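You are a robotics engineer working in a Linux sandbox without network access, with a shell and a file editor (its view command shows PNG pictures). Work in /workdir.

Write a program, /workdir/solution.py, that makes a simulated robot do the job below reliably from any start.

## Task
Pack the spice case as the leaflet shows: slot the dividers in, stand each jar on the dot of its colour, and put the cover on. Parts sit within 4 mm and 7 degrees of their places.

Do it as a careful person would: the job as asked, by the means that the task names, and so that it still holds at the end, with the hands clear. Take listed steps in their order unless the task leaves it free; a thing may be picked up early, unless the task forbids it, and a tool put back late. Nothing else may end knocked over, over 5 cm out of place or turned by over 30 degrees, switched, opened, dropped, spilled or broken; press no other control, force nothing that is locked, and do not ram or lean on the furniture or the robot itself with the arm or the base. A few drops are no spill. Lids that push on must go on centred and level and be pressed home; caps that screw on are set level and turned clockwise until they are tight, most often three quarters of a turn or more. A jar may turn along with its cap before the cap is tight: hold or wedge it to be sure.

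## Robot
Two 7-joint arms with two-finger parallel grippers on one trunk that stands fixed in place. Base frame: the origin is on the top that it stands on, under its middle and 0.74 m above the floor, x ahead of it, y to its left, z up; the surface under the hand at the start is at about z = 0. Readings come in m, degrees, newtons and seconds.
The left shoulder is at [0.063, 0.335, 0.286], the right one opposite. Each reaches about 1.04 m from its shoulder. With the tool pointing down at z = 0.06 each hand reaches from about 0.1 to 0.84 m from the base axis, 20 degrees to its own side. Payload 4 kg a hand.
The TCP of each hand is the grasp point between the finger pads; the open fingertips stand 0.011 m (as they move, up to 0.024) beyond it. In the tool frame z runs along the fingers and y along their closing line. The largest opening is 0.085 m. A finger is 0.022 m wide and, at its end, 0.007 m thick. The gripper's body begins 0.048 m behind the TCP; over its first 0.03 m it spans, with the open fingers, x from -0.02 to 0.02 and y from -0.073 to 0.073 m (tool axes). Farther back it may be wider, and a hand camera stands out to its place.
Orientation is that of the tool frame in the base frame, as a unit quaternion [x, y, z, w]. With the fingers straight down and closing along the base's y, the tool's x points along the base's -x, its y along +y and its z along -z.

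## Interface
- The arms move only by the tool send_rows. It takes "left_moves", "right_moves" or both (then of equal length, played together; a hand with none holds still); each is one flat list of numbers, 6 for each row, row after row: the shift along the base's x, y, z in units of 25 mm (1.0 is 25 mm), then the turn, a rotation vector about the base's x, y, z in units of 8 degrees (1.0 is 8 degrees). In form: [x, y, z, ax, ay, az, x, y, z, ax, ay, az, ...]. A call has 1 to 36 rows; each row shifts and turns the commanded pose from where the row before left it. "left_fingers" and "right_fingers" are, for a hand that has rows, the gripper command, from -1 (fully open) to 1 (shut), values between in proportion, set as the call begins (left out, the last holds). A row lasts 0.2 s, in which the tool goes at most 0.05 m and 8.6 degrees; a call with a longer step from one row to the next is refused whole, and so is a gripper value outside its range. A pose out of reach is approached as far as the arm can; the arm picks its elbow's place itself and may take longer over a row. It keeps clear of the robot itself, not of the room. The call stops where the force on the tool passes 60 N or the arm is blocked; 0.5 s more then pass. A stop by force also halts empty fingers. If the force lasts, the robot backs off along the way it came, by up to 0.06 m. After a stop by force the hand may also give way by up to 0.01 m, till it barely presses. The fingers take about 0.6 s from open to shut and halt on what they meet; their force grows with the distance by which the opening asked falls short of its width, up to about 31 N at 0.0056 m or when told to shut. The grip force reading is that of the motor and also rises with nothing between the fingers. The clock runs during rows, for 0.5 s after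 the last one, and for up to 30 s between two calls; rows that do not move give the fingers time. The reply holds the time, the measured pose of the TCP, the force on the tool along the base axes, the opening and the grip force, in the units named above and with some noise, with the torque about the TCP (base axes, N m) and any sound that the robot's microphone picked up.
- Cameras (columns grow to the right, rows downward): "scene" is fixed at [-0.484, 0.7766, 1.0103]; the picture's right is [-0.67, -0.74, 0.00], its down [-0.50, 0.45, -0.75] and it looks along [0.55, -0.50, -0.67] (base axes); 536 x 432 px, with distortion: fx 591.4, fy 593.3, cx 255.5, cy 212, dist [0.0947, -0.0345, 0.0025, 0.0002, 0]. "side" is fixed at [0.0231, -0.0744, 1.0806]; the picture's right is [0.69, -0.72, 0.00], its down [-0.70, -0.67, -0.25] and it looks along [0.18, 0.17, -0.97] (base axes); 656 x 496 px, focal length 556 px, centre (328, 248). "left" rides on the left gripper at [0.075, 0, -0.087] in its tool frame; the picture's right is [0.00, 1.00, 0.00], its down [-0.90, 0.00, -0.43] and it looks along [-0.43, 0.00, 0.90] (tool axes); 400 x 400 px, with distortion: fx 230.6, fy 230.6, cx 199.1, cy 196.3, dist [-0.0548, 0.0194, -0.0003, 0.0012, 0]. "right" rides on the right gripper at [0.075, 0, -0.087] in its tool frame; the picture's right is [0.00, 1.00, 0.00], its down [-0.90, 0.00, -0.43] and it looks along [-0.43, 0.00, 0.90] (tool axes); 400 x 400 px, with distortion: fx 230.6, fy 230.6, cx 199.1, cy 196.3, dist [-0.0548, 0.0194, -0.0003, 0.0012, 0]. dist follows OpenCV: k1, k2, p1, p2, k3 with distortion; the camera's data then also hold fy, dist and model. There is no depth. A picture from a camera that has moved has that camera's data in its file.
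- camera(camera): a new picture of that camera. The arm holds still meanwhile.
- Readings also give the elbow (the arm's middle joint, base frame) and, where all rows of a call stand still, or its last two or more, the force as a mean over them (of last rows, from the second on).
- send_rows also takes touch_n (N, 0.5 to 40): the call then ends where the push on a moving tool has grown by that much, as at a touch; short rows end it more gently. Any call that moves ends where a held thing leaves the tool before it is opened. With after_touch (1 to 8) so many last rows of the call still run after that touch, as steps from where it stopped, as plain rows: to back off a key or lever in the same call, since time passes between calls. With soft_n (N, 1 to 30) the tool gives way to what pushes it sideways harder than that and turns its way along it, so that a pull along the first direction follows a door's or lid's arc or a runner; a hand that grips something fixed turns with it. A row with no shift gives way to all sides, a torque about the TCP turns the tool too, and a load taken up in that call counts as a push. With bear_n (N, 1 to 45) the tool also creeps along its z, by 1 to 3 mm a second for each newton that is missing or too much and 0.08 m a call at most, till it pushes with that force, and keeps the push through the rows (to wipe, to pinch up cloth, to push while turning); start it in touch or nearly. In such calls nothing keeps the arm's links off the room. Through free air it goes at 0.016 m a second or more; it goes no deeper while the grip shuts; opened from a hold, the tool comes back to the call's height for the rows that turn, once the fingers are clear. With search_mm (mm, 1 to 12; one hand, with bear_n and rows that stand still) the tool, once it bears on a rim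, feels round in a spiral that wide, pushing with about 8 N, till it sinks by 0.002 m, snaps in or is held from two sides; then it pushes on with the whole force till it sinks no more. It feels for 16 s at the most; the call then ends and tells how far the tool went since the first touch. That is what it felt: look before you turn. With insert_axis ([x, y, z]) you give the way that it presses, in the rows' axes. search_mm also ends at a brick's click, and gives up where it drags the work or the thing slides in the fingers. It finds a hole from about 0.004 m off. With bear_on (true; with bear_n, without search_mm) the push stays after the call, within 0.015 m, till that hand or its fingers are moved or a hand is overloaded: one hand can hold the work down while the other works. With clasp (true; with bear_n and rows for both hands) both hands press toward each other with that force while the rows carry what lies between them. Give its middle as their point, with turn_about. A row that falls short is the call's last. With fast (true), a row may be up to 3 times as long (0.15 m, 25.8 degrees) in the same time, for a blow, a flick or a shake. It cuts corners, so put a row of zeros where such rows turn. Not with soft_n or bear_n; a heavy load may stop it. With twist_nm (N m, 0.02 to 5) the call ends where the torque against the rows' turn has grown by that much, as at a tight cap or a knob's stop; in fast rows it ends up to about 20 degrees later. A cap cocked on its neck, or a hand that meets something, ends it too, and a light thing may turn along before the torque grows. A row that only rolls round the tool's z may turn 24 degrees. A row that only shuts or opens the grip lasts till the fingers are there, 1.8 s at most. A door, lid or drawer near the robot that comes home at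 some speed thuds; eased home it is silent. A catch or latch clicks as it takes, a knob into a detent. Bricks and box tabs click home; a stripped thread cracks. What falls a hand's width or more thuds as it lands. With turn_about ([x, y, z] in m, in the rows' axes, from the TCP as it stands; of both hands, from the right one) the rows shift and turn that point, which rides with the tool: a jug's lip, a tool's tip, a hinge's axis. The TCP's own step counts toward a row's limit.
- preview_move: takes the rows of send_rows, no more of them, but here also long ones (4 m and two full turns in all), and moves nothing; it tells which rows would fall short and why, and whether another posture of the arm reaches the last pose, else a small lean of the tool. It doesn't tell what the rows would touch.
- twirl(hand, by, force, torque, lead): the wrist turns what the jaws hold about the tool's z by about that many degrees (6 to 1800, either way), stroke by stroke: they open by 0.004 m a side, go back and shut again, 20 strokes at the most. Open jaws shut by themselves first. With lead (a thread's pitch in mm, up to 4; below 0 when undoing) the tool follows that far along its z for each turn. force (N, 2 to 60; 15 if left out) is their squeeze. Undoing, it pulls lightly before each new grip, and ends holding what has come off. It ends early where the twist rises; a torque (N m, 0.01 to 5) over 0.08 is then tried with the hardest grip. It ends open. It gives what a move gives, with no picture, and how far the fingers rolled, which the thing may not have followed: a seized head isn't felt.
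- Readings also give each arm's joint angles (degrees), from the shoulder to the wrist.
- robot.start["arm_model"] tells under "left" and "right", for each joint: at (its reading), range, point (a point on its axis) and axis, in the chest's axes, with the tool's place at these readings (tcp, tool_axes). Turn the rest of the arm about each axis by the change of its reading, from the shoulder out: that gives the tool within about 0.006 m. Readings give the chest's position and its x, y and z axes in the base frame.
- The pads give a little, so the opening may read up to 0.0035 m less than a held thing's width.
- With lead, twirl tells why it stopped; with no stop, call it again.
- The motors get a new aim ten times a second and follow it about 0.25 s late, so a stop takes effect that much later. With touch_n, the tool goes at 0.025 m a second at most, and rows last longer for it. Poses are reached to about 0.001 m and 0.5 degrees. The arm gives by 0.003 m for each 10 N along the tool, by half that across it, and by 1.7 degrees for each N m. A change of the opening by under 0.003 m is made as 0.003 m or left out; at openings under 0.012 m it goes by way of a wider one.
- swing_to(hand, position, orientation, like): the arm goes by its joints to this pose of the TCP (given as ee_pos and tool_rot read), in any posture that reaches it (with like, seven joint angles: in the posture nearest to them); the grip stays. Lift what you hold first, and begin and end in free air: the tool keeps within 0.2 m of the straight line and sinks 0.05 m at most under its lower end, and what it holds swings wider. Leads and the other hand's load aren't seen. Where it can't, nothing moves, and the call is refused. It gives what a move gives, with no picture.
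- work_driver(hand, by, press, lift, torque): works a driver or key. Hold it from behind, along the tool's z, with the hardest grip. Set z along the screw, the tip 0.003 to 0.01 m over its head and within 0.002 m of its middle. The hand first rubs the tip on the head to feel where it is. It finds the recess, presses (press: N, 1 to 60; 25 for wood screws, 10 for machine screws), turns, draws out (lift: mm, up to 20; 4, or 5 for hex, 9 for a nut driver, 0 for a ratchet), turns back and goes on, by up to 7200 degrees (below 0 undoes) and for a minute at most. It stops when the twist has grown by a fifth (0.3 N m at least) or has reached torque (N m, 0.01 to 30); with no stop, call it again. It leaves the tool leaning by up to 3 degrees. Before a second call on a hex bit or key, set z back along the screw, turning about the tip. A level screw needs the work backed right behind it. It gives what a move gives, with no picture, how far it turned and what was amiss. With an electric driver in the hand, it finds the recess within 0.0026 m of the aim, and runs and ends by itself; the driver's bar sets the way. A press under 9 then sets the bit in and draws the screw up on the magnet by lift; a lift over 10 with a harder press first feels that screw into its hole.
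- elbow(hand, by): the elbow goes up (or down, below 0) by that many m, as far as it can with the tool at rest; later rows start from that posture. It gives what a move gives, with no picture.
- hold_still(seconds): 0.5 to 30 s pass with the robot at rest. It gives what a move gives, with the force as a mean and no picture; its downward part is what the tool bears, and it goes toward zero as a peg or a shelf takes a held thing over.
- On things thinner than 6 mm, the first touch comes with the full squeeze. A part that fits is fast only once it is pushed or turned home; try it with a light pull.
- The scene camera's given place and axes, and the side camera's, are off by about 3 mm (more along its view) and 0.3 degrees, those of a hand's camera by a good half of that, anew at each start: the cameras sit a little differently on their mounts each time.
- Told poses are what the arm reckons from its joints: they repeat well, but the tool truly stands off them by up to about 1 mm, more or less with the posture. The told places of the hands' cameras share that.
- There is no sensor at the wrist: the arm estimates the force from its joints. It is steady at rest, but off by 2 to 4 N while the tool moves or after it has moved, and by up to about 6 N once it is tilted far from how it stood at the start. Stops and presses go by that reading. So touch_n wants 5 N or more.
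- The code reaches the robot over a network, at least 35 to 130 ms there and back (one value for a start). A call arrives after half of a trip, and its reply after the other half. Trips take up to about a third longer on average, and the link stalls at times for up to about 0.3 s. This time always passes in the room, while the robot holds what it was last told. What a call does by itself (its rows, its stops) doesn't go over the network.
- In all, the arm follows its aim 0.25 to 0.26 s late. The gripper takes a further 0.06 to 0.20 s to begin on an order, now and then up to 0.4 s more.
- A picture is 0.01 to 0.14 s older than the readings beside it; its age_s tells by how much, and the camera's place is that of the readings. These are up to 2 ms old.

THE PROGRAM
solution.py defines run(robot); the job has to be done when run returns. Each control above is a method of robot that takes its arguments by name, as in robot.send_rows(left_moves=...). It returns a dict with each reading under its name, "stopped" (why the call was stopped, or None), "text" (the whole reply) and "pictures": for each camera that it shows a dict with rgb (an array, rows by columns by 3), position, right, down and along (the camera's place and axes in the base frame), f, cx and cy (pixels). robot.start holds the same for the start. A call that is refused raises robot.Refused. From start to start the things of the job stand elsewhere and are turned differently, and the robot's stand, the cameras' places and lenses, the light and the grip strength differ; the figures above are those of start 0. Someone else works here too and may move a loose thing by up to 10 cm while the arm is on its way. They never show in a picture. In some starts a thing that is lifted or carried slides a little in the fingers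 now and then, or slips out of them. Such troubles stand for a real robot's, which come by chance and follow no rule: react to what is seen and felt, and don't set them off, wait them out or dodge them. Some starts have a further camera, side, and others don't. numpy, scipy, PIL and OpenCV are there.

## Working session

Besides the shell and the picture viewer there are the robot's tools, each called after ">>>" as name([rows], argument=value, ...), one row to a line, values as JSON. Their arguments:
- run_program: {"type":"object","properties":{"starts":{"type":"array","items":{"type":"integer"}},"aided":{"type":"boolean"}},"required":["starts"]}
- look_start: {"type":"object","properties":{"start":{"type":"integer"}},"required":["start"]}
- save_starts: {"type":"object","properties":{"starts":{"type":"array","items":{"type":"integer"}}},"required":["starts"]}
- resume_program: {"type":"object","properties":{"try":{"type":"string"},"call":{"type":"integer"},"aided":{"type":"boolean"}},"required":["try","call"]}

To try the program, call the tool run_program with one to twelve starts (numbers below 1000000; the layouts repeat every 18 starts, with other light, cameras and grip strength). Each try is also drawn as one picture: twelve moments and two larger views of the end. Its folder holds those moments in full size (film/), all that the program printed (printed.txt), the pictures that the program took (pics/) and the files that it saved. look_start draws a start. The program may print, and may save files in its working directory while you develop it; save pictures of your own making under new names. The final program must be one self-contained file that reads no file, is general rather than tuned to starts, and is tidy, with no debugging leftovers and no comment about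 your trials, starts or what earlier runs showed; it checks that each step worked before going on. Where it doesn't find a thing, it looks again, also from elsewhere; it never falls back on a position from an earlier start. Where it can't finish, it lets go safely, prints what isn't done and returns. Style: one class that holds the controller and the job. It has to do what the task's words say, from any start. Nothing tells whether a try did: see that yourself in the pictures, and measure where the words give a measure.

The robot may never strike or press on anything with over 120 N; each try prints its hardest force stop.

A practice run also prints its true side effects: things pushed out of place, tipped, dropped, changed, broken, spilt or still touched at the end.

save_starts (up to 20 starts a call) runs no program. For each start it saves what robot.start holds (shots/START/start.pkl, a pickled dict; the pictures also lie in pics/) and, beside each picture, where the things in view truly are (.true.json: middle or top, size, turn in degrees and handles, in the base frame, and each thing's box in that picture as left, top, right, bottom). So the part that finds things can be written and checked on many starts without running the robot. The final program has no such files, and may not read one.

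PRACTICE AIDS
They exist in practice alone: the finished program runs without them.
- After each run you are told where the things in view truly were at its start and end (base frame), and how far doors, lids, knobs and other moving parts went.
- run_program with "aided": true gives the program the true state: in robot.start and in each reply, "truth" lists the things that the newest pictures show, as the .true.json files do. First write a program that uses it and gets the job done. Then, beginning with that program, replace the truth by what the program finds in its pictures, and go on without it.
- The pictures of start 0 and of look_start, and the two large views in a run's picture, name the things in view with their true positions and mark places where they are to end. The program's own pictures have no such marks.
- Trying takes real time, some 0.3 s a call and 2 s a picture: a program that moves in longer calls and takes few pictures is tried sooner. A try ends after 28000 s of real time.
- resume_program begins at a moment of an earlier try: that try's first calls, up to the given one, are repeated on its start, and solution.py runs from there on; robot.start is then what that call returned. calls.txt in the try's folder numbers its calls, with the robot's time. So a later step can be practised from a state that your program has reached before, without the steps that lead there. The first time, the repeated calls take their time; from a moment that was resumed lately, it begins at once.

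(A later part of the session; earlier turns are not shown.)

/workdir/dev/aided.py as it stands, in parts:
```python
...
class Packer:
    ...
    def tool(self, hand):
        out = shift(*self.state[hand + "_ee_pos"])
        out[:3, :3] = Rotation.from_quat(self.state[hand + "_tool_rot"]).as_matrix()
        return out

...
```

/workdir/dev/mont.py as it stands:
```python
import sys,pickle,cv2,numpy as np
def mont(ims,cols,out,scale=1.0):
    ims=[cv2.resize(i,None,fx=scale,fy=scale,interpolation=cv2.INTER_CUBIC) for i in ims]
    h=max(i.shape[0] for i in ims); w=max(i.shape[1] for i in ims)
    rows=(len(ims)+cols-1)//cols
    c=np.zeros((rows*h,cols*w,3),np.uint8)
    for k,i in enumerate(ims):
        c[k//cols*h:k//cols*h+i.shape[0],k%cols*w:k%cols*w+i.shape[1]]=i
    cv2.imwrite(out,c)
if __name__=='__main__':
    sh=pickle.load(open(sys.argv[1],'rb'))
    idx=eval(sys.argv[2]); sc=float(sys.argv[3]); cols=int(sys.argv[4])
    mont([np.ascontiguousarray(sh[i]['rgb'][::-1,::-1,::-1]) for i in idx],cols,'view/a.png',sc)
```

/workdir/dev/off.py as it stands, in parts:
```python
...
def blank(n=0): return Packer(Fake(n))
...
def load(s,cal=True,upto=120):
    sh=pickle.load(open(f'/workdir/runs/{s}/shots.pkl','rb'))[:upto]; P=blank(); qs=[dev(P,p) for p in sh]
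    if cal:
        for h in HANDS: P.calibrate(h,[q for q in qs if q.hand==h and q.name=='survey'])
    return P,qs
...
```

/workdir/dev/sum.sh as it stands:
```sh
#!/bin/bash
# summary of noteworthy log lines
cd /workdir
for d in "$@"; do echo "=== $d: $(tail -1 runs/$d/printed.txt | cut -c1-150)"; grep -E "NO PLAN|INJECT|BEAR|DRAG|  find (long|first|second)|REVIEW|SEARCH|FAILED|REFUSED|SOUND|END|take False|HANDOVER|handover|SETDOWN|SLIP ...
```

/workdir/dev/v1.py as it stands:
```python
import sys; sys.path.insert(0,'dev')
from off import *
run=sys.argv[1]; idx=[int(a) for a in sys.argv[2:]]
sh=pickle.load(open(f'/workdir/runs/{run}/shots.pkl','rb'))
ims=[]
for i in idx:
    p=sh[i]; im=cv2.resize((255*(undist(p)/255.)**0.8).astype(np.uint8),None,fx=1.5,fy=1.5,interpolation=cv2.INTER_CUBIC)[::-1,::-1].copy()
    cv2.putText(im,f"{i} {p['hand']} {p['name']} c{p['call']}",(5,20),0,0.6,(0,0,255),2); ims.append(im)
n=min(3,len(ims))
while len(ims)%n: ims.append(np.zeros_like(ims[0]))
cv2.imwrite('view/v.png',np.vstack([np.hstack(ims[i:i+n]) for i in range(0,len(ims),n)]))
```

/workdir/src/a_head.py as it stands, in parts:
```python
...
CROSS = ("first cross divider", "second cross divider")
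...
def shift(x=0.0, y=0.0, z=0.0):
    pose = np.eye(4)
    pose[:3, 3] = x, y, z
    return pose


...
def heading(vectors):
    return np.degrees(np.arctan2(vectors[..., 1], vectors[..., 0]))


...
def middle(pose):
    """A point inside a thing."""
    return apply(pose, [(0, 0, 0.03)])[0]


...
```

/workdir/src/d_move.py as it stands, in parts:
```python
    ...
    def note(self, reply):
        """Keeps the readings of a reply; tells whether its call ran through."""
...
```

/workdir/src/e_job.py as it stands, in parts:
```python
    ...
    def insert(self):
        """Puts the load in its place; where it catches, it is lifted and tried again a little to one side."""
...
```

View /workdir/view/v.png

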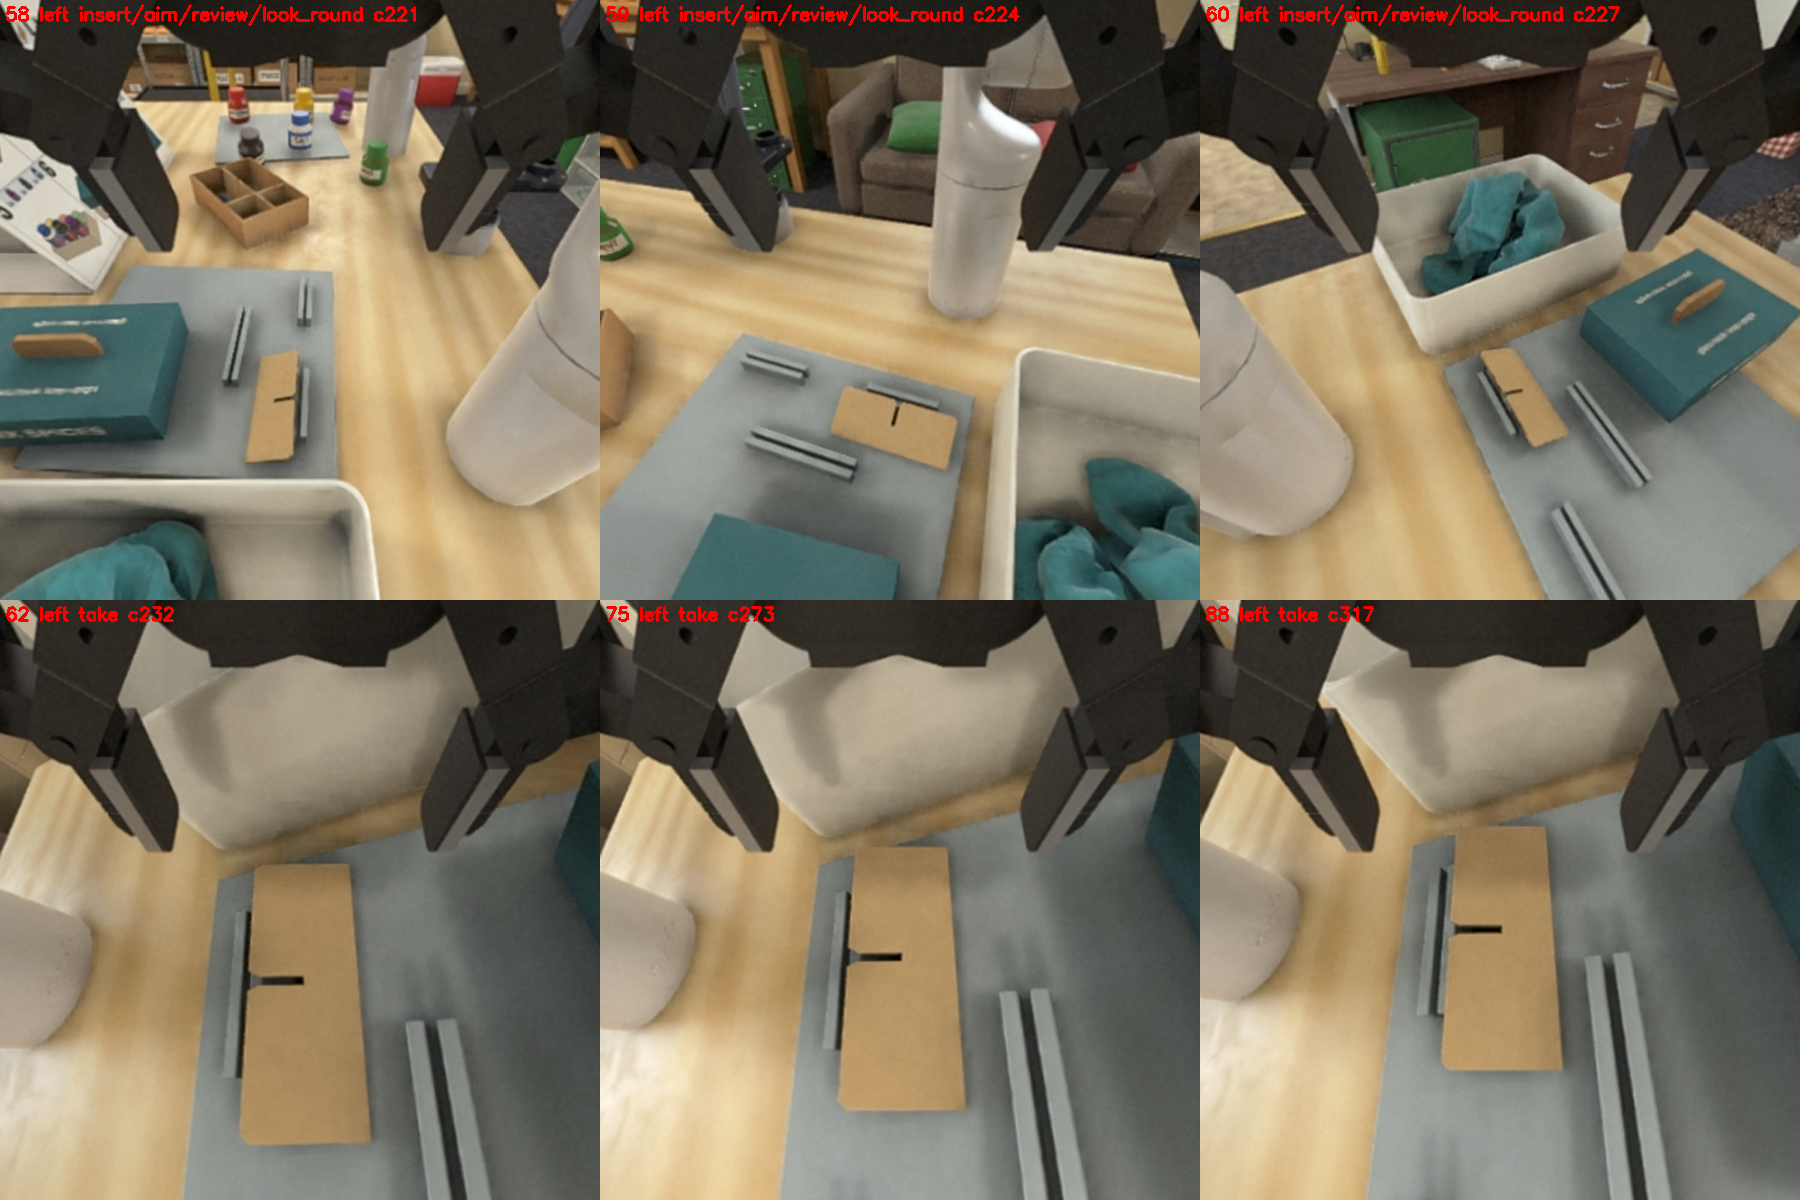

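```bash
cd /workdir; cat src/b_see.py
```

```text
    # ------------------------------------------------------------------ shapes

    @staticmethod
    def shape(name):
        """A thing in its own frame: solids (boxes and cylinders), edges, round sides and groups of colour marks."""
        def marked(look, points):
            return [(look, point) for point in points]

        solids, edges, sides, marks = [], [], [], []
        if name == "cover":
            solids = [(shift(z=0.0238), (0.092, 0.0635, 0.0238)), (shift(z=0.06), (0.03, 0.003, 0.014))]
            edges = box_edges(0.0918, 0.0633, 0, 0.0476) + loop(rectangle(0.028, 0.003, 0.074))[::2]
            edges += loop(rectangle(0.035, 0.003, 0.0476))
            marks = [marked("teal", rectangle(0.085, 0.056, 0.047) + rectangle(0.085, 0.02, 0.047)
                            + rectangle(0.03, 0.056, 0.047) + rectangle(0.085, 0.056, 0.008)),
                     marked("no teal", rectangle(0.11, 0.03, 0.025) + rectangle(0.05, 0.082, 0.025)
                            + [(x, 0, 0.064) for x in (-0.02, -0.01, 0, 0.01, 0.02)])]
        elif name == "leaflet":
            slope = turn(y=28.4)
            solids = [(slope @ shift(0.003, 0, 0.15), (0.003, 0.21, 0.151)), (shift(0.13, 0, 0.06), (0.06, 0.21, 0.06))]
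            edges = loop(list(apply(slope @ shift(z=0.15) @ turn(y=90), rectangle(0.15, 0.21, 0))))
            heights = (0.008, 0.1, 0.2)
            marks = [marked("white", apply(slope, [(0, y, z) for y in (-0.2, -0.1, 0, 0.1, 0.2) for z in heights])),
                     marked("no white", [(-0.02, y, 0) for y in (-0.15, -0.05, 0.05, 0.15)]
                            + list(apply(slope, [(0, y, z) for y in (-0.23, 0.23) for z in heights])))]
        elif name in ("rack", "tray"):
            solids, edges = [(shift(z=0.004), (0.135, 0.14, 0.004))], loop(rectangle(0.135, 0.14, 0.009))
            marks = [marked("grey", [(x, y, 0.008) for x in (-0.12, -0.06, 0, 0.06, 0.12) for y in (-0.125, -0.06, -0.01, 0.125)]),
                     marked("no grey", rectangle(0.15, 0.1, 0) + rectangle(0.15, 0.03, 0) + rectangle(0.07, 0.155, 0))]
            if name == "rack":
                marks.insert(0, [])
                for slot, half in zip(SLOTS[LONG] + SLOTS[CROSS[0]], (0.05, 0.033, 0.033)):
                    solids.append((shift(*slot) @ shift(z=0.008), (half, 0.008, 0.008)))
                    edges += list(apply(shift(*slot), box_edges(half, 0.008, 0, 0.016)[4:]))
                    marks[0] += marked("birch", [np.add(slot, (x * half, 0, 0.034)) for x in (-1.3, -0.5, 0.5, 1.3)])
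        elif name == "pads":
            for s in (-1, 1):
                edges += [((0.0102, s * 0.0432, 0.0085), (0.0102, s * 0.049, 0.0085)),
                          ((0.0072, s * 0.04235, 0.0105), (-0.005, s * 0.04235, 0.0105)),
                          ((-0.0108, s * 0.0425, 0.0035), (-0.0108, s * 0.0425, -0.0225)),
                          ((0.0112, s * 0.0489, 0.0045), (0.0112, s * 0.0489, -0.0235)),
                          ((0.0112, s * 0.04375, 0.0045), (0.0112, s * 0.04375, -0.0235)),
                          ((0.0112, s * 0.044, -0.0266), (0.0112, s * 0.0485, -0.0266))]
        elif name in DIVIDERS:
            half = HALF_LENGTH[name]
            solids = [(shift(z=0.022), (half, 0.0015, 0.022))]
            notches = [(x, 0.024, 0.04) for x in (-CELL / 2, CELL / 2)] if name == LONG else [(0, 0.004, 0.02)]
            edges = box_edges(half, 0.0015, 0, 0.044) + [((x + dx, y, low), (x + dx, y, high)) for x, low, high in notches
                                                         for dx in (-0.002, 0.002) for y in (-0.0015, 0.0015)]
            marks = [marked("birch", [(x, 0, z) for x in np.linspace(0.008 - half, half - 0.008, 6) for z in (0.02, 0.036)])]
        else:
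            solids = [(shift(z=0.0235), (0.025, 0.021)), (shift(z=0.046), (0.021, 0.0025)), (shift(z=0.06), (0.018, 0.01))]
            rings = [(0.01645, 0.07), (0.018, 0.0687), (0.018, 0.0528)] + [(0.025, z) for z in (0.0444, 0.041, 0.0075, 0.003)]
            for radius, z in rings:
                edges += loop(circle(radius, z))
            sides = [(0.025, 0.004, 0.044), (0.018, 0.054, 0.068)]
            marks = [marked(name, circle(0.011, 0.063, count=7) + circle(0.017, 0.036, count=3) + circle(0.017, 0.01, count=3)),
                     marked("no " + name, circle(0.045, 0.035, count=8) + circle(0.034, 0.07, count=4))]
            if name == "pepper":
                marks.append(marked("ground", circle(0.05, 0.01, count=8)))
        return SimpleNamespace(solids=solids, edges=np.array(edges), sides=sides, marks=marks)

    def case_shape(self):
        """The case together with its dots and what is packed in it."""
        solids = [(shift(s * 0.0858, 0, RIM / 2), (0.00175, 0.059, RIM / 2)) for s in (-1, 1)]
        solids += [(shift(0, s * 0.0573, RIM / 2), (0.0875, 0.00175, RIM / 2)) for s in (-1, 1)]
        solids += [(shift(z=FLOOR / 2), (0.0875, 0.059, FLOOR / 2))] + self.solids(self.packed)
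        outer = box_edges(0.0875, 0.059, 0, RIM)
        edges = outer[:4] + outer[8:] + loop(rectangle(0.0862, 0.0577, RIM)) + box_edges(0.084, 0.0555, FLOOR, RIM)
        for name in set(DIVIDERS) & set(self.packed):
            edges += list(apply(self.packed[name], self.shapes[name].edges))
        walls = rectangle(0.085, 0.03, 0.03) + rectangle(0.06, 0.056, 0.03) + rectangle(0.02, 0.056, 0.03)
        dots = []
        for look, cell in self.cells.items() or [("dot", cell) for cell in CELLS]:
            edges += loop(circle(0.0165, FLOOR, *cell, 20))
            dots += [(look, point) for point in circle(0.009, CAPS - 0.005 if look in self.packed else FLOOR, *cell, 3)]
        return SimpleNamespace(solids=solids, edges=np.array(edges), sides=[],
                               marks=[[("walnut", point) for point in walls], dots])

    @staticmethod
    def hand_balls(opening):
        """Balls (x, y, z, radius) in the tool frame that cover the wrist, the camera and the fingers."""
        end, half = fingertip(opening), opening / 2
        balls = [(0, 0, -z, 0.042) for z in (0.125, 0.16, 0.2, 0.24, 0.28, 0.32)]
        balls += [(0.083, 0, -0.1, 0.022), (0.055, 0, -0.115, 0.014), (-0.04, 0, -0.097, 0.025), (0, 0, -0.07, 0.024)]
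        for s in (-1, 1):
            balls += [(x, s * (half + 0.0035), end - z, 0.004) for x in (-0.007, 0.007) for z in (0.004, 0.012)]
            balls += [(x, s * (half + 0.007), end - 0.024, 0.007) for x in (-0.004, 0.004)]
            balls += [(x, s * (half + 0.016), end - 0.047, 0.013) for x in (-0.006, 0.006)]
            balls += [(0, s * (0.036 + 0.22 * opening), end - 0.07, 0.02), (0, s * 0.05, -0.075, 0.02),
                      (0.06, s * 0.025, -0.157, 0.025)]
        return np.array(balls)

    @staticmethod
    def hand_solids(tool, opening):
        """Solids that cover the wrist, the camera and the fingers."""
        end, half = fingertip(opening), opening / 2
        solids = [(shift(z=-0.078), (0.022, 0.062, 0.032)), (shift(z=-0.24), (0.045, 0.14)),
                  (shift(0.0675, 0, -0.1315), (0.0375, 0.05, 0.0535)), (shift(-0.035, 0, -0.097), (0.03, 0.025, 0.025))]
        for s in (-1, 1):
            solids += [(shift(0, s * (half + 0.0045), end - 0.019), (0.0115, 0.005, 0.0195)),
                       (shift(0, s * (half + 0.012), end - 0.03), (0.009, 0.007, 0.018)),
                       (shift(0, s * (half * 0.8 + 0.03), end - 0.062), (0.02, 0.026, 0.024))]
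        return [(tool @ place, size) for place, size in solids]

    def solids(self, poses):
        return [(pose @ place, size) for name, pose in poses.items() for place, size in self.shapes[name].solids]

    @staticmethod
    def gap(points, solids):
        """How far each point lies outside the nearest solid."""
        gap = np.full(points.shape[:-1], np.inf)
        for pose, size in solids:
            local = np.abs((points - pose[:3, 3]) @ pose[:3, :3])
            if len(size) == 2:
                local = np.stack([norm(local[..., :2], axis=-1), local[..., 2]], -1)
            over = local - size
            gap = np.minimum(gap, norm(np.maximum(over, 0), axis=-1) + np.minimum(over.max(-1), 0))
        return gap

    # ------------------------------------------------------------------ pictures

    def develop(self, hand, shot):
        """An undistorted picture in log colours, with the tool's pose and both grippers' solids."""
        lens = np.array([[shot["f"], 0, shot["cx"] - 0.5], [0, shot["f"], shot["cy"] - 0.5], [0, 0, 1]])
        taken = lens.copy()
        taken[1, 1] = shot.get("fy", shot["f"])
        maps = cv2.initUndistortRectifyMap(taken, np.array(shot.get("dist", np.zeros(5))), None, lens,
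                                           shot["rgb"].shape[1::-1], cv2.CV_32FC1)
        rgb = cv2.remap(shot["rgb"].astype(np.float32), *maps, cv2.INTER_CUBIC, borderMode=cv2.BORDER_REPLICATE).clip(0)
        axes = Rotation.from_matrix(np.array([shot["right"], shot["down"], shot["along"]]).T).as_matrix()
        self.tool[hand][:3, :3] = axes @ CAMERA_MOUNT[:3, :3].T
        level = np.log(cv2.GaussianBlur(rgb, (0, 0), 1.0) + 4)
        bright = level.max(-1) - np.percentile(level[:len(level) // 2].max(-1), 80)
        tone = cv2.GaussianBlur(rgb, (0, 0), 0.6)
        picture = SimpleNamespace(
            hand=hand, tool=self.tool[hand].copy(), focal=shot["f"], centre=lens[:2, 2], size=np.array(rgb.shape[1::-1]),
            tone=2.5 * tone - 1.5 * tone.mean(-1, keepdims=True), matches={},
            colour=np.dstack([level[..., 0] - level[..., 1], level[..., 2] - level[..., 1], bright]).astype(np.float16),
            grippers=sum((self.hand_solids(self.tool[h], self.width[h]) for h in HANDS), []))
        pixels = np.dstack(np.meshgrid(*(np.arange(1.5, n, 4) for n in picture.size)))
        rays = np.dstack([(pixels - picture.centre) / picture.focal, np.ones(pixels.shape[:2])])
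        eye = self.eye(picture)
        clear = ~self.hidden(eye[:3, 3], apply(eye, rays.reshape(-1, 3)), picture.grippers, 0.002)
        picture.clear = cv2.resize(clear.reshape(rays.shape[:2]).astype(np.uint8), rgb.shape[1::-1])
        return picture

    def eye(self, picture):
        return picture.tool @ self.mount[picture.hand]

    def project(self, picture, points):
        """Pixels of points, their depths, and which of them fall inside the picture."""
        local = apply(inv(self.eye(picture)), points)
        depth = np.maximum(local[..., 2], 1e-3)
        pixels = local[..., :2] / depth[..., None] * picture.focal + picture.centre
        return pixels, depth, (depth > 0.04) & ((pixels > 3) & (pixels < picture.size - 4)).all(-1)

    def match(self, picture, look):
        """How well each pixel fits a look, from 0 to 255: a colour, its absence, or the colour of any dot."""
        if look.startswith("no "):
            return 255 - self.match(picture, look[3:])
        if look == "dot":
            return np.max([self.match(picture, jar) for jar in JARS], 0)
        if look not in picture.matches:
            colour, tolerance = COLOURS[look]
            apart = (((picture.colour - self.table[picture.hand] - colour) / tolerance) ** 2).sum(-1)
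            picture.matches[look] = (255.5 / (1 + apart ** 3)).astype(np.uint8)
        return picture.matches[look]

    @staticmethod
    def grain(picture):
        """For each pixel a complex number: the square of the direction across its edge, scaled by how plain that is."""
        if "grain" not in picture.matches:
            slope = cv2.Sobel(picture.tone, -1, 1, 0, scale=1 / 8) + 1j * cv2.Sobel(picture.tone, -1, 0, 1, scale=1 / 8)
            power = (np.abs(slope) ** 2).sum(-1) + (0.05 * (picture.tone.mean(-1) + 25)) ** 2
            picture.matches["grain"] = gaussian_filter((slope ** 2).sum(-1) / power, 0.7) * picture.clear
        return picture.matches["grain"]

    @staticmethod
    def hidden(eye, points, solids, margin):
        """Which points lie behind solids that are grown by a margin."""
        blocked = np.zeros(len(points), bool)
        for pose, size in solids:
            start, ray = (eye - pose[:3, 3]) @ pose[:3, :3], (points - eye) @ pose[:3, :3] + 1e-9
            half = np.array((size[0],) * (3 - len(size)) + tuple(size)) + margin
            a, b = (-half - start) / ray, (half - start) / ray
            enter, leave = np.minimum(a, b).max(1), np.maximum(a, b).min(1)
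            if len(size) == 2:
                square = (ray[:, :2] ** 2).sum(1)
                nearest = -(ray[:, :2] @ start[:2]) / square
                root = np.sqrt(np.maximum(nearest ** 2 - (start[:2] @ start[:2] - half[0] ** 2) / square, 0))
                enter, leave = np.maximum(enter, nearest - root), np.minimum(leave, nearest + root)
            blocked |= (enter < leave) & (enter < 1) & (enter > 0)
        return blocked

    # ------------------------------------------------------------------ fitting shapes to edges

    def outline(self, name, pose, picture, others):
        """Points on the edges of a thing that the picture can show, and their directions."""
        shape, eye = self.shapes[name], self.eye(picture)[:3, 3]
        edges = list(shape.edges)
        local = apply(inv(pose), [eye])[0]
        for (radius, low, high), s in itertools.product(shape.sides, (-1, 1)):
            if norm(local[:2]) > radius:
                a = np.radians(heading(local)) + s * np.arccos(radius / norm(local[:2]))
                edges.append([(radius * np.cos(a), radius * np.sin(a), z) for z in (low, high)])
        edges = apply(pose, np.array(edges))
        spans = edges[:, 1] - edges[:, 0]
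        spacing = 4 * norm(pose[:3, 3] - eye) / picture.focal
        counts = np.ceil(norm(spans, axis=1) / spacing).astype(int)
        which = np.repeat(np.arange(len(edges)), counts)
        points = edges[which, 0] + spans[which] * np.concatenate([(np.arange(n) + 0.5) / n for n in counts])[:, None]
        steps = spans[which] / counts[which, None]
        keep = self.project(picture, points)[2] & ~self.hidden(eye, points, self.solids({name: pose}), -0.0004)
        if name != "pads":
            keep[keep] = ~self.hidden(eye, points[keep], picture.grippers + self.solids(others), 0.001)
        return points[keep], steps[keep]

    def edge_data(self, name, pose, picture, others, reach):
        """Per outline point: the offsets and strengths of the picture's edges across it, and
        how many pixels the point moves across its edge for each metre that it moves in space."""
        points, steps = self.outline(name, pose, picture, others)
        if len(points) < 3:
            return None
        pixels, depth, _ = self.project(picture, points)
        along = self.project(picture, points + steps)[0] - pixels
        weight = np.minimum(norm(along, axis=1) / 4, 1)
        along = unit(along)
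        across = along[:, ::-1] * (-1, 1)
        offsets = np.arange(-reach - 1.5, reach + 1.6, 0.5)
        lines = [(pixels + k * along)[:, None] + offsets[:, None] * across[:, None] for k in (-1.5, 0, 1.5)]
        profile = sum(cv2.remap(picture.tone, line.astype(np.float32), None, cv2.INTER_LINEAR,
                                borderMode=cv2.BORDER_REPLICATE) for line in lines) / 3
        slope = norm(profile[:, 3:] - profile[:, :-3], axis=-1) / 1.5
        before, here, after = slope[:, :-2], slope[:, 1:-1], slope[:, 2:]
        faint = 0.06 * (profile[:, 2:-3].mean(-1) + 25)
        peaks = np.where((here > before) & (here >= after), here ** 2 / (here ** 2 + faint ** 2), 0)
        places = offsets[2:-3] + 0.25 + 0.25 * (after - before) / np.maximum(2 * here - before - after, 1e-6)
        best = np.argsort(-peaks, axis=1)[:, :2 + int(reach / 2.5)]
        tilt = -(across * (pixels - picture.centre)).sum(1) / picture.focal
        gain = np.column_stack([across, tilt]) @ self.eye(picture)[:3, :3].T * (picture.focal / depth)[:, None]
        return SimpleNamespace(points=points, gain=gain, weight=weight, strength=np.take_along_axis(peaks, best, 1),
                               offset=np.take_along_axis(places, best, 1).clip(-reach - 1, reach + 1))

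    @staticmethod
    def guess(name, pose, spread, axes):
        """A thing's pose with its uncertainty: three shifts and three turns, along the given axes."""
        return SimpleNamespace(name=name, prior=pose, pose=pose, axes=axes, spread=np.array(spread, float),
                               change=np.zeros(6), quality=0.0, seen=0.0)

    @staticmethod
    def nudge(guess, change):
        guess.change = guess.change + change
        step = guess.change * guess.spread
        guess.pose = guess.axes @ shift(*step[:3]) @ turn(*step[3:]) @ inv(guess.axes) @ guess.prior

    @staticmethod
    def slopes(guess, data):
        """Pixels that each outline point moves for one spread of each of the guess's six freedoms."""
        axes = guess.axes[:3, :3]
        moment = np.cross(data.points - guess.axes[:3, 3], data.gain)
        return np.hstack([data.gain @ axes, np.radians(moment @ axes)]) * guess.spread

    def snap(self, guess, pictures, others):
        """Searches within the guess's uncertainty for the pose whose outline meets the most edges."""
        nearest = min(norm(self.eye(p)[:3, 3] - guess.pose[:3, 3]) / p.focal for p in pictures)
        reach = float(np.clip(np.ceil((2.5 * guess.spread[:3].max() + 0.0015 * guess.spread[3:].max()) / nearest), 4, 22))
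        found = [d for d in (self.edge_data(guess.name, guess.pose, p, others, reach) for p in pictures) if d]
        if not found:
            return
        slopes = np.vstack([self.slopes(guess, d) for d in found])
        offset, strength = np.vstack([d.offset for d in found]), np.vstack([d.strength * d.weight[:, None] for d in found])
        grid = np.arange(-reach - 3, reach + 3, 0.25, dtype=np.float32)
        apart = (grid[:, None] - offset[:, None].astype(np.float32)) ** 2
        pool = np.zeros((1, 6))
        for width in (reach, reach / 2, 3.0, 1.8, 1.1, 0.7):
            scatter = np.linalg.cholesky(inv(slopes.T @ slopes / len(slopes) * 3 / width ** 2 + np.eye(6) * 0.7))
            pool = np.vstack([pool, np.repeat(pool, 1200 // len(pool), 0) + self.random.normal(size=(1200, 6)) @ scatter.T])
            table = (strength[:, None] / (1 + apart / (0.5 + 0.25 * width) ** 2)).max(-1)
            cells = ((pool @ slopes.T - grid[0]) * 4 + 0.5).astype(int).clip(0, len(grid) - 1)
            score = table[np.arange(len(table)), cells].sum(1) - ((pool + guess.change) ** 2).sum(1)
            pool = pool[np.argsort(-score)[:30]]
        self.nudge(guess, pool[0])

    def polish(self, guesses, pictures, others):
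        """Fits all guesses together by least squares; every picture but the first may be a little out of place."""
        size = 6 * len(guesses) + 3 * len(pictures)
        slack = np.zeros((len(pictures), 3))
        for width in (1.5, 1.1, 0.8, 0.8):
            normal = np.eye(size)
            pull = -np.concatenate([g.change for g in guesses] + [slack.ravel()])
            for i, guess in enumerate(guesses):
                scene = {**others, **{g.name: g.pose for g in guesses if g is not guess}}
                met = guess.seen = 0.0
                for j, picture in enumerate(pictures):
                    data = self.edge_data(guess.name, guess.pose, picture, scene, 4)
                    if not data:
                        continue
                    give = -data.gain * (0.0 if j == 0 else 0.0003 if picture.hand == pictures[0].hand else 0.001)
                    rows = np.zeros((len(give), size))
                    rows[:, 6 * i:6 * i + 6] = self.slopes(guess, data)
                    rows[:, 6 * len(guesses) + 3 * j:][:, :3] = give
                    miss = data.offset - (give @ slack[j])[:, None]
                    fit = data.strength / (1 + (miss / width) ** 2) ** 2
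                    miss, fit = np.take_along_axis(miss, fit.argmax(1)[:, None], 1)[:, 0], fit.max(1) * data.weight
                    normal += (rows.T * fit) @ rows
                    pull += (rows.T * fit) @ miss
                    met, guess.seen = met + np.sqrt(fit * data.weight).sum(), guess.seen + data.weight.sum()
                guess.quality = met / (guess.seen + 3)
            step = 1.3 * np.linalg.solve(normal, pull)
            slack += step[6 * len(guesses):].reshape(-1, 3)
            for i, guess in enumerate(guesses):
                self.nudge(guess, step[6 * i:6 * i + 6])

    def fit(self, guesses, pictures, others):
        for guess in guesses:
            self.snap(guess, pictures, {**others, **{g.name: g.pose for g in guesses if g is not guess}})
        self.polish(guesses, pictures, others)
        return guesses

    def calibrate(self, hand, pictures):
        """Takes the table's colour as the camera's reference, and finds its true mount from the open finger pads."""
        colours = np.vstack([p.colour[:p.size[1] // 2:3, ::3].reshape(-1, 3) for p in pictures]).astype(float)
        wood = (np.abs(colours - (0.22, -0.42, 0)) < (0.2, 0.32, 0.45)).all(1)
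        self.table[hand] = np.median(colours[wood], axis=0) * (1, 1, 0)
        steady = [SimpleNamespace(**{**vars(p), "tool": np.eye(4)}) for p in pictures]
        pads = self.guess("pads", np.eye(4), (0.002, 0.002, 0.002, 0.2, 0.2, 0.2), shift(*CAMERA_MOUNT[:3, 3]))
        self.fit([pads], steady, {})
        self.mount[hand] = inv(pads.pose) @ self.mount[hand]
```

```bash
cd /workdir; python - <<'E'
import sys; sys.path.insert(0,'dev')
from off import *
sh=pickle.load(open('runs/016_start80/shots.pkl','rb'))
P=blank()
for i in (62,75,88,101,114):
    r=sh[i]; P.note(r['state']); T=r['things']; h=r['hand']
    pick=P.tool[h]@shift(z=0.035)
    print(i,r['name'],'in divider',(inv(T[CROSS[1]])@pick)[:3,3]*1000,'in rack',(inv(T['rack'])@pick)[:3,3]*1000,'div in rack',middle(inv(T['rack'])@T[CROSS[1]])*1000, 'axis',pick[:3,2],pick[:3,1])
    print([ (t['name'],t['centre'],t['yaw']) for t in r['truth'] if 'board' in t['name'] or 'basket' in t['name']], T['rack'][:3,3]*1000,heading(T['rack'][:3,0]))
E
grep -n "refine rack\|find rack" runs/016_start80/log.txt | cut -c1-160 | head -30; grep -n "send_rows" runs/016_start80/calls.txt | awk -F: '$1>270 && $1<290' | cut -c1-200
```

```text
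62 take in divider [-42.32 -18.21  21.38] in rack [-110.11  -73.9    36.96] div in rack [-67.84 -73.51  16.71] axis [-0.41  0.02 -0.91] [-0.91  0.05  0.41]
[('divider board', [0.343, 0.22, 0.013], -93.0), ('clothes basket', [0.345, 0.492, 0.045], -90.0), ('jar board', [0.293, -0.392, 0.005], -83.0)] [342.   220.32  -0.33] -92.83552995606097
75 take in divider [-32.69 -18.17  21.66] in rack [-101.08  -73.58   37.41] div in rack [-68.43 -73.5   17.36] axis [-0.41  0.02 -0.91] [-0.91  0.04  0.41]
[('divider board', [0.343, 0.22, 0.013], -93.0), ('clothes basket', [0.345, 0.492, 0.045], -90.0), ('jar board', [0.293, -0.392, 0.005], -83.0)] [342.1  219.77  -1.2 ] -92.72179966057732
88 take in divider [-20.17 -18.56  21.68] in rack [-88.   -80.57  37.43] div in rack [-67.88 -79.57  17.06] axis [-0.38  0.01 -0.92] [-0.92  0.03  0.38]
[('divider board', [0.334, 0.222, 0.013], -92.0), ('clothes basket', [0.345, 0.492, 0.045], -90.0), ('jar board', [0.293, -0.392, 0.005], -83.0)] [342.1  219.77  -1.2 ] -92.72179966057732
101 take in divider [-42.83 -18.92  21.78] in rack [-110.5   -82.44   38.12] div in rack [-67.65 -81.69  17.54] axis [-0.4   0.01 -0.92] [-0.92  0.03  0.4 ]
[('divider board', [0.334, 0.222, 0.013], -92.0), ('clothes basket', [0.345, 0.492, 0.045], -90.0), ('jar board', [0.293, -0.392, 0.005], -83.0)] [342.1  219.77  -1.2 ] -92.72179966057732
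114 take in divider [-41.65 -18.15  21.52] in rack [-105.72  -93.37   37.12] div in rack [-64.22 -90.02  17.05] axis [-0.36  0.   -0.93] [-0.93  0.    0.36]
[('divider board', [0.325, 0.222, 0.013], -90.0), ('clothes basket', [0.345, 0.492, 0.045], -90.0), ('jar board', [0.293, -0.392, 0.005], -83.0)] [342.1  219.77  -1.2 ] -92.72179966057732
17: 24   56     refine rack [0, 1, 2] q 0.68 c 0.81 n 906 (0.343 0.220 0.012 t0 y-93) err [-1.2 -0.2 -1.4] tilt 0 yaw +0.2
18: 24   56     refine rack [0, 1, 2] q 0.34 c 0.40 n 931 (0.197 0.227 0.012 t0 y87) err [-147.2    6.9   -1.1] tilt 0 yaw +0.2
19: 24   56     refine rack [0, 1, 2] q 0.37 c 0.66 n 898 (0.273 0.223 0.012 t0 y-93) err [-71.3   3.   -1.3] tilt 0 yaw +0.4
20: 24   56   find rack (0.343 0.220 0.012 t0 y-93) err [-1.2 -0.2 -1.4] tilt 0 yaw +0.2
71: 74  159     refine rack [18, 19, 20] q 0.77 c 0.75 n 1056 (0.343 0.220 0.011 t0 y-93) err [-1.1  0.1 -1.5] tilt 0 yaw +0.3
130:178  336     refine rack [45, 46, 47] q 0.76 c 0.60 n 1212 (0.342 0.220 0.012 t0 y-93) err [-2.  -0.7 -0.8] tilt 0 yaw +0.2
160:227  424     refine rack [58, 59, 60] q 0.75 c 0.24 n 1483 (0.342 0.220 0.012 t0 y-93) err [-1.  -0.2 -1.5] tilt 0 yaw +0.3
161:227  424     refine rack [58, 59, 60] q 0.27 c 0.60 n 1344 (0.334 0.147 0.012 t0 y-3) err [ -9.2 -73.1  -1.1] tilt 0 yaw -89.8
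162:227  424     refine rack [58, 59, 60] q 0.20 c 0.58 n 1101 (0.351 0.106 0.013 t0 y50) err [   8.2 -114.5    0. ] tilt 0 yaw -36.6
163:227  424     refine rack [58, 59, 60] q 0.28 c 0.52 n 1132 (0.332 0.096 0.013 t0 y-3) err [ -11.3 -124.4   -0.4] tilt 0 yaw -89.6
164:227  424     refine rack [58, 59, 60] q 0.18 c 0.57 n 1139 (0.349 0.121 0.012 t0 y44) err [  6.2 -99.3  -0.9] tilt 0 yaw -42.6
165:227  424     refine rack [58, 59, 60] q 0.30 c 0.60 n 441 (0.403 -0.378 0.013 t0 y97) err [  60.2 -598.3   -0.4] tilt 0 yaw +10.3
166:227  424     refine rack [58, 59, 60] q 0.20 c 0.58 n 1248 (0.337 0.133 0.013 t0 y5) err [ -6.3 -86.8  -0.4] tilt 0 yaw -82.4
167:227  424     refine rack [58, 59, 60] q 0.22 c 0.59 n 793 (0.275 -0.284 0.013 t0 y-173) err [ -67.5 -504.4   -0.3] tilt 0 yaw -80.4
168:227  424     refine rack [58, 59, 60] q 0.28 c 0.52 n 308 (0.257 -0.397 0.012 t0 y-83) err [ -85.5 -616.8   -1. ] tilt 0 yaw +10.2
169:227  424     refine rack [58, 59, 60] q 0.29 c 0.58 n 468 (0.292 -0.430 0.012 t0 y7) err [ -50.6 -650.4   -0.6] tilt 0 yaw -79.6
170:227  424     refine rack [58, 59, 60] q 0.38 c 0.55 n 1501 (0.313 0.221 0.012 t0 y-93) err [-30.4   1.2  -1.5] tilt 0 yaw +0.3
171:227  424     refine rack [58, 59, 60] q 0.36 c 0.50 n 468 (0.388 -0.380 0.012 t0 y97) err [  45.  -600.5   -0.5] tilt 0 yaw +10.1
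172:227  424     refine rack [58, 59, 60] q 0.20 c 0.50 n 444 (0.187 -0.397 0.012 t0 y-87) err [-156.  -617.1   -1. ] tilt 0 yaw +5.7
173:227  424     refine rack [58, 59, 60] q 0.18 c 0.54 n 1237 (0.304 0.113 0.012 t0 y-49) err [ -38.9 -107.3   -1.3] tilt 0 yaw +44.1
174:227  424     refine rack [58, 59, 60] q 0.20 c 0.55 n 1021 (0.411 0.144 0.013 t0 y-3) err [ 68.  -76.2  -0.5] tilt 0 yaw +90.0
175:227  424     refine rack [58, 59, 60] q 0.17 c 0.55 n 1188 (0.302 0.129 0.012 t0 y30) err [-41.2 -91.   -0.6] tilt 0 yaw -57.2
176:227  424     refine rack [58, 59, 60] q 0.21 c 0.54 n 1046 (0.360 0.125 0.012 t0 y13) err [ 16.6 -95.4  -1.3] tilt 0 yaw -74.4
177:227  424   find rack False
207:268  503     refine rack [71, 72, 73] q 0.76 c 0.32 n 1523 (0.342 0.220 0.011 t0 y-93) err [-0.9 -0.2 -1.7] tilt 0 yaw +0.3
236:312  583     refine rack [84, 85, 86] q 0.77 c 0.12 n 1538 (0.333 0.222 0.011 t0 y-92) err [-0.6 -0.2 -1.6] tilt 0 yaw +0.2
237:312  583     refine rack [84, 85, 86] q 0.27 c 0.58 n 1363 (0.326 0.148 0.012 t0 y-2) err [ -7.6 -73.7  -1.1] tilt 0 yaw -89.8
238:312  583     refine rack [84, 85, 86] q 0.26 c 0.46 n 1167 (0.325 0.092 0.012 t0 y-2) err [  -9.5 -130.4   -1.3] tilt 0 yaw -89.7
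239:312  583     refine rack [84, 85, 86] q 0.20 c 0.62 n 1189 (0.327 0.099 0.013 t0 y44) err [  -7.2 -123.5    0.1] tilt 0 yaw -43.9
240:312  583     refine rack [84, 85, 86] q 0.23 c 0.60 n 265 (0.402 -0.379 0.012 t0 y97) err [  68.  -601.3   -0.8] tilt 0 yaw +9.0
272:272 521.0 s send_rows
274:274 523.0 s send_rows
275:275 524.3 s send_rows
276:276 525.3 s send_rows
277:277 527.4 s send_rows
278:278 528.4 s send_rows
279:279 530.0 s send_rows
280:280 531.8 s send_rows
281:281 534.1 s send_rows
282:282 535.9 s send_rows
283:283 537.2 s send_rows
284:284 542.5 s send_rows
286:286 546.9 s send_rows
288:288 549.2 s send_rows
```

```bash
cd /workdir; N=200 dev/sum.sh 016_start86 | tail -n +58; grep -E "PLAN|take " runs/016_start86/log.txt | tail -14 | cut -c1-150;  N=200 dev/sum.sh 016_start80 | tail -n +58; grep -E " PLAN|take " runs/016_start80/log.txt | grep -v "NO PLAN" | tail -14 | cut -c1-150; python dev/v1.py 016_start86 18 19 20 95 98 99
```

```text
384  962   take False width 0.0853 [2.8, -102.2, -68.3, 130.2, -44.5, 84.8, 7.9]
384  962 REVIEW long divider [ 0.2  -0.11  0.03]
414 1017   find long divider (0.224 -0.107 0.022 t40 y-132) err [0.6 1.5 0.3] tilt 41 yaw +0.1
414 1017   truth long divider [0.223, -0.109, 0.022] 41 -132.0
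415 1041 END [] real 912 cpu 255 MB 534 pics 124
183  436 NO PLAN long divider 2
183  436 NO PLAN long divider False
221  537 NO PLAN long divider 2
221  537 NO PLAN long divider False
257  628 NO PLAN long divider 2
257  628 NO PLAN long divider False
294  734 NO PLAN long divider 2
295  760 NO PLAN long divider False
330  832 NO PLAN long divider 2
331  832 PLAN long divider right cost 7.77 lean 48/48 roll -76/-76 w 0.003 goal False 8.4s
342  872   take False width 0.0853 [1.1, -92.5, -76.6, 125.2, -40.7, 80.7, -4.8]
372  922 NO PLAN long divider 2
373  922 PLAN long divider right cost 7.60 lean 49/49 roll -71/-71 w 0.003 goal False 8.6s
384  962   take False width 0.0853 [2.8, -102.2, -68.3, 130.2, -44.5, 84.8, 7.9]
453  870   stop: stopped in row 6 (right hand): touch 10
455  873   take False width 0.0848 [55.2, 53.1, -39.2, 65.8, 32.7, 71.0, 0.5]
455  873 REVIEW second cross divider [0.24 0.28 0.01]
483  916   find second cross divider (0.236 0.284 0.011 t88 y-87) err [-0.5 -0.5  0.5] tilt 90 yaw +0.2
483  916   truth cross divider [0.237, 0.285, 0.011] 90 -87.0
483  916   truth cross divider [0.311, -0.047, 0.026] 1 -143.0
483  916 NO PLAN second cross divider 2
494  954   stop: stopped in row 5 (right hand): touch 10
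496  957   take False width 0.0851 [54.4, 56.0, -44.2, 62.3, 36.9, 74.3, -0.9]
496  957 REVIEW second cross divider [0.24 0.28 0.01]
524 1000   find second cross divider (0.237 0.285 0.011 t88 y-87) err [-0.5 -0.4  0.5] tilt 90 yaw +0.3
524 1000   truth cross divider [0.237, 0.285, 0.011] 90 -87.0
524 1000   truth cross divider [0.311, -0.047, 0.026] 1 -143.0
524 1000 NO PLAN second cross divider 2
535 1038   stop: stopped in row 5 (right hand): touch 10
537 1041   take False width 0.0848 [54.8, 58.6, -48.0, 58.7, 40.6, 77.2, -2.0]
537 1041 REVIEW second cross divider [0.24 0.28 0.01]
566 1086   find second cross divider (0.237 0.284 0.012 t88 y-87) err [-0.4 -0.5  0.7] tilt 90 yaw +0.3
566 1086   truth cross divider [0.237, 0.285, 0.011] 90 -87.0
566 1086   truth cross divider [0.311, -0.047, 0.026] 1 -143.0
566 1086 NO PLAN second cross divider 2
577 1124   stop: stopped in row 6 (right hand): touch 10
579 1127   take False width 0.0848 [69.2, 48.5, -7.2, 64.5, 5.8, 67.6, -162.7]
579 1127 REVIEW second cross divider [0.24 0.29 0.01]
607 1170   find second cross divider (0.237 0.285 0.012 t88 y-87) err [-0.4 -0.5  0.7] tilt 90 yaw +0.2
607 1170   truth cross divider [0.237, 0.285, 0.011] 90 -87.0
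607 1170   truth cross divider [0.311, -0.047, 0.026] 1 -143.0
607 1170 NO PLAN second cross divider 2
618 1207   stop: stopped in row 5 (right hand): touch 10
620 1210   take False width 0.0848 [68.7, 49.9, -9.1, 61.8, 7.3, 69.2, -163.6]
620 1210 REVIEW second cross divider [0.24 0.29 0.01]
648 1253   find second cross divider (0.237 0.285 0.011 t88 y-87) err [-0.4 -0.5  0.5] tilt 90 yaw +0.2
648 1253   truth cross divider [0.237, 0.285, 0.011] 90 -87.0
648 1253   truth cross divider [0.311, -0.047, 0.026] 1 -143.0
649 1275 END ['long divider', 'first cross divider'] real 1096 cpu 250 MB 619 pics 191
356  666 PLAN second cross divider left cost 3.22 lean 24/24 roll -91/-91 w 0.044 goal False 6.7s
369  701   take False width 0.0851 [11.0, 28.0, 15.3, 119.7, -6.1, 58.5, 100.4]
399  748 PLAN second cross divider left cost 2.86 lean 22/22 roll -89/-89 w 0.044 goal False 6.5s
412  784   take False width 0.0851 [10.2, 25.4, 13.9, 123.2, -5.5, 55.1, 97.4]
444  855 PLAN second cross divider right cost 3.39 lean 0/0 roll 21/21 w 0.044 goal False 10.5s
455  873   take False width 0.0848 [55.2, 53.1, -39.2, 65.8, 32.7, 71.0, 0.5]
485  939 PLAN second cross divider right cost 3.64 lean 0/0 roll 20/20 w 0.044 goal False 9.9s
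496  957   take False width 0.0851 [54.4, 56.0, -44.2, 62.3, 36.9, 74.3, -0.9]
526 1023 PLAN second cross divider right cost 3.94 lean 0/0 roll 20/20 w 0.044 goal False 10.2s
537 1041   take False width 0.0848 [54.8, 58.6, -48.0, 58.7, 40.6, 77.2, -2.0]
568 1109 PLAN second cross divider right cost 4.16 lean 0/0 roll -159/-159 w 0.044 goal False 10.0s
579 1127   take False width 0.0848 [69.2, 48.5, -7.2, 64.5, 5.8, 67.6, -162.7]
609 1192 PLAN second cross divider right cost 4.40 lean 0/0 roll -159/-159 w 0.044 goal False 9.0s
620 1210   take False width 0.0848 [68.7, 49.9, -9.1, 61.8, 7.3, 69.2, -163.6]
```

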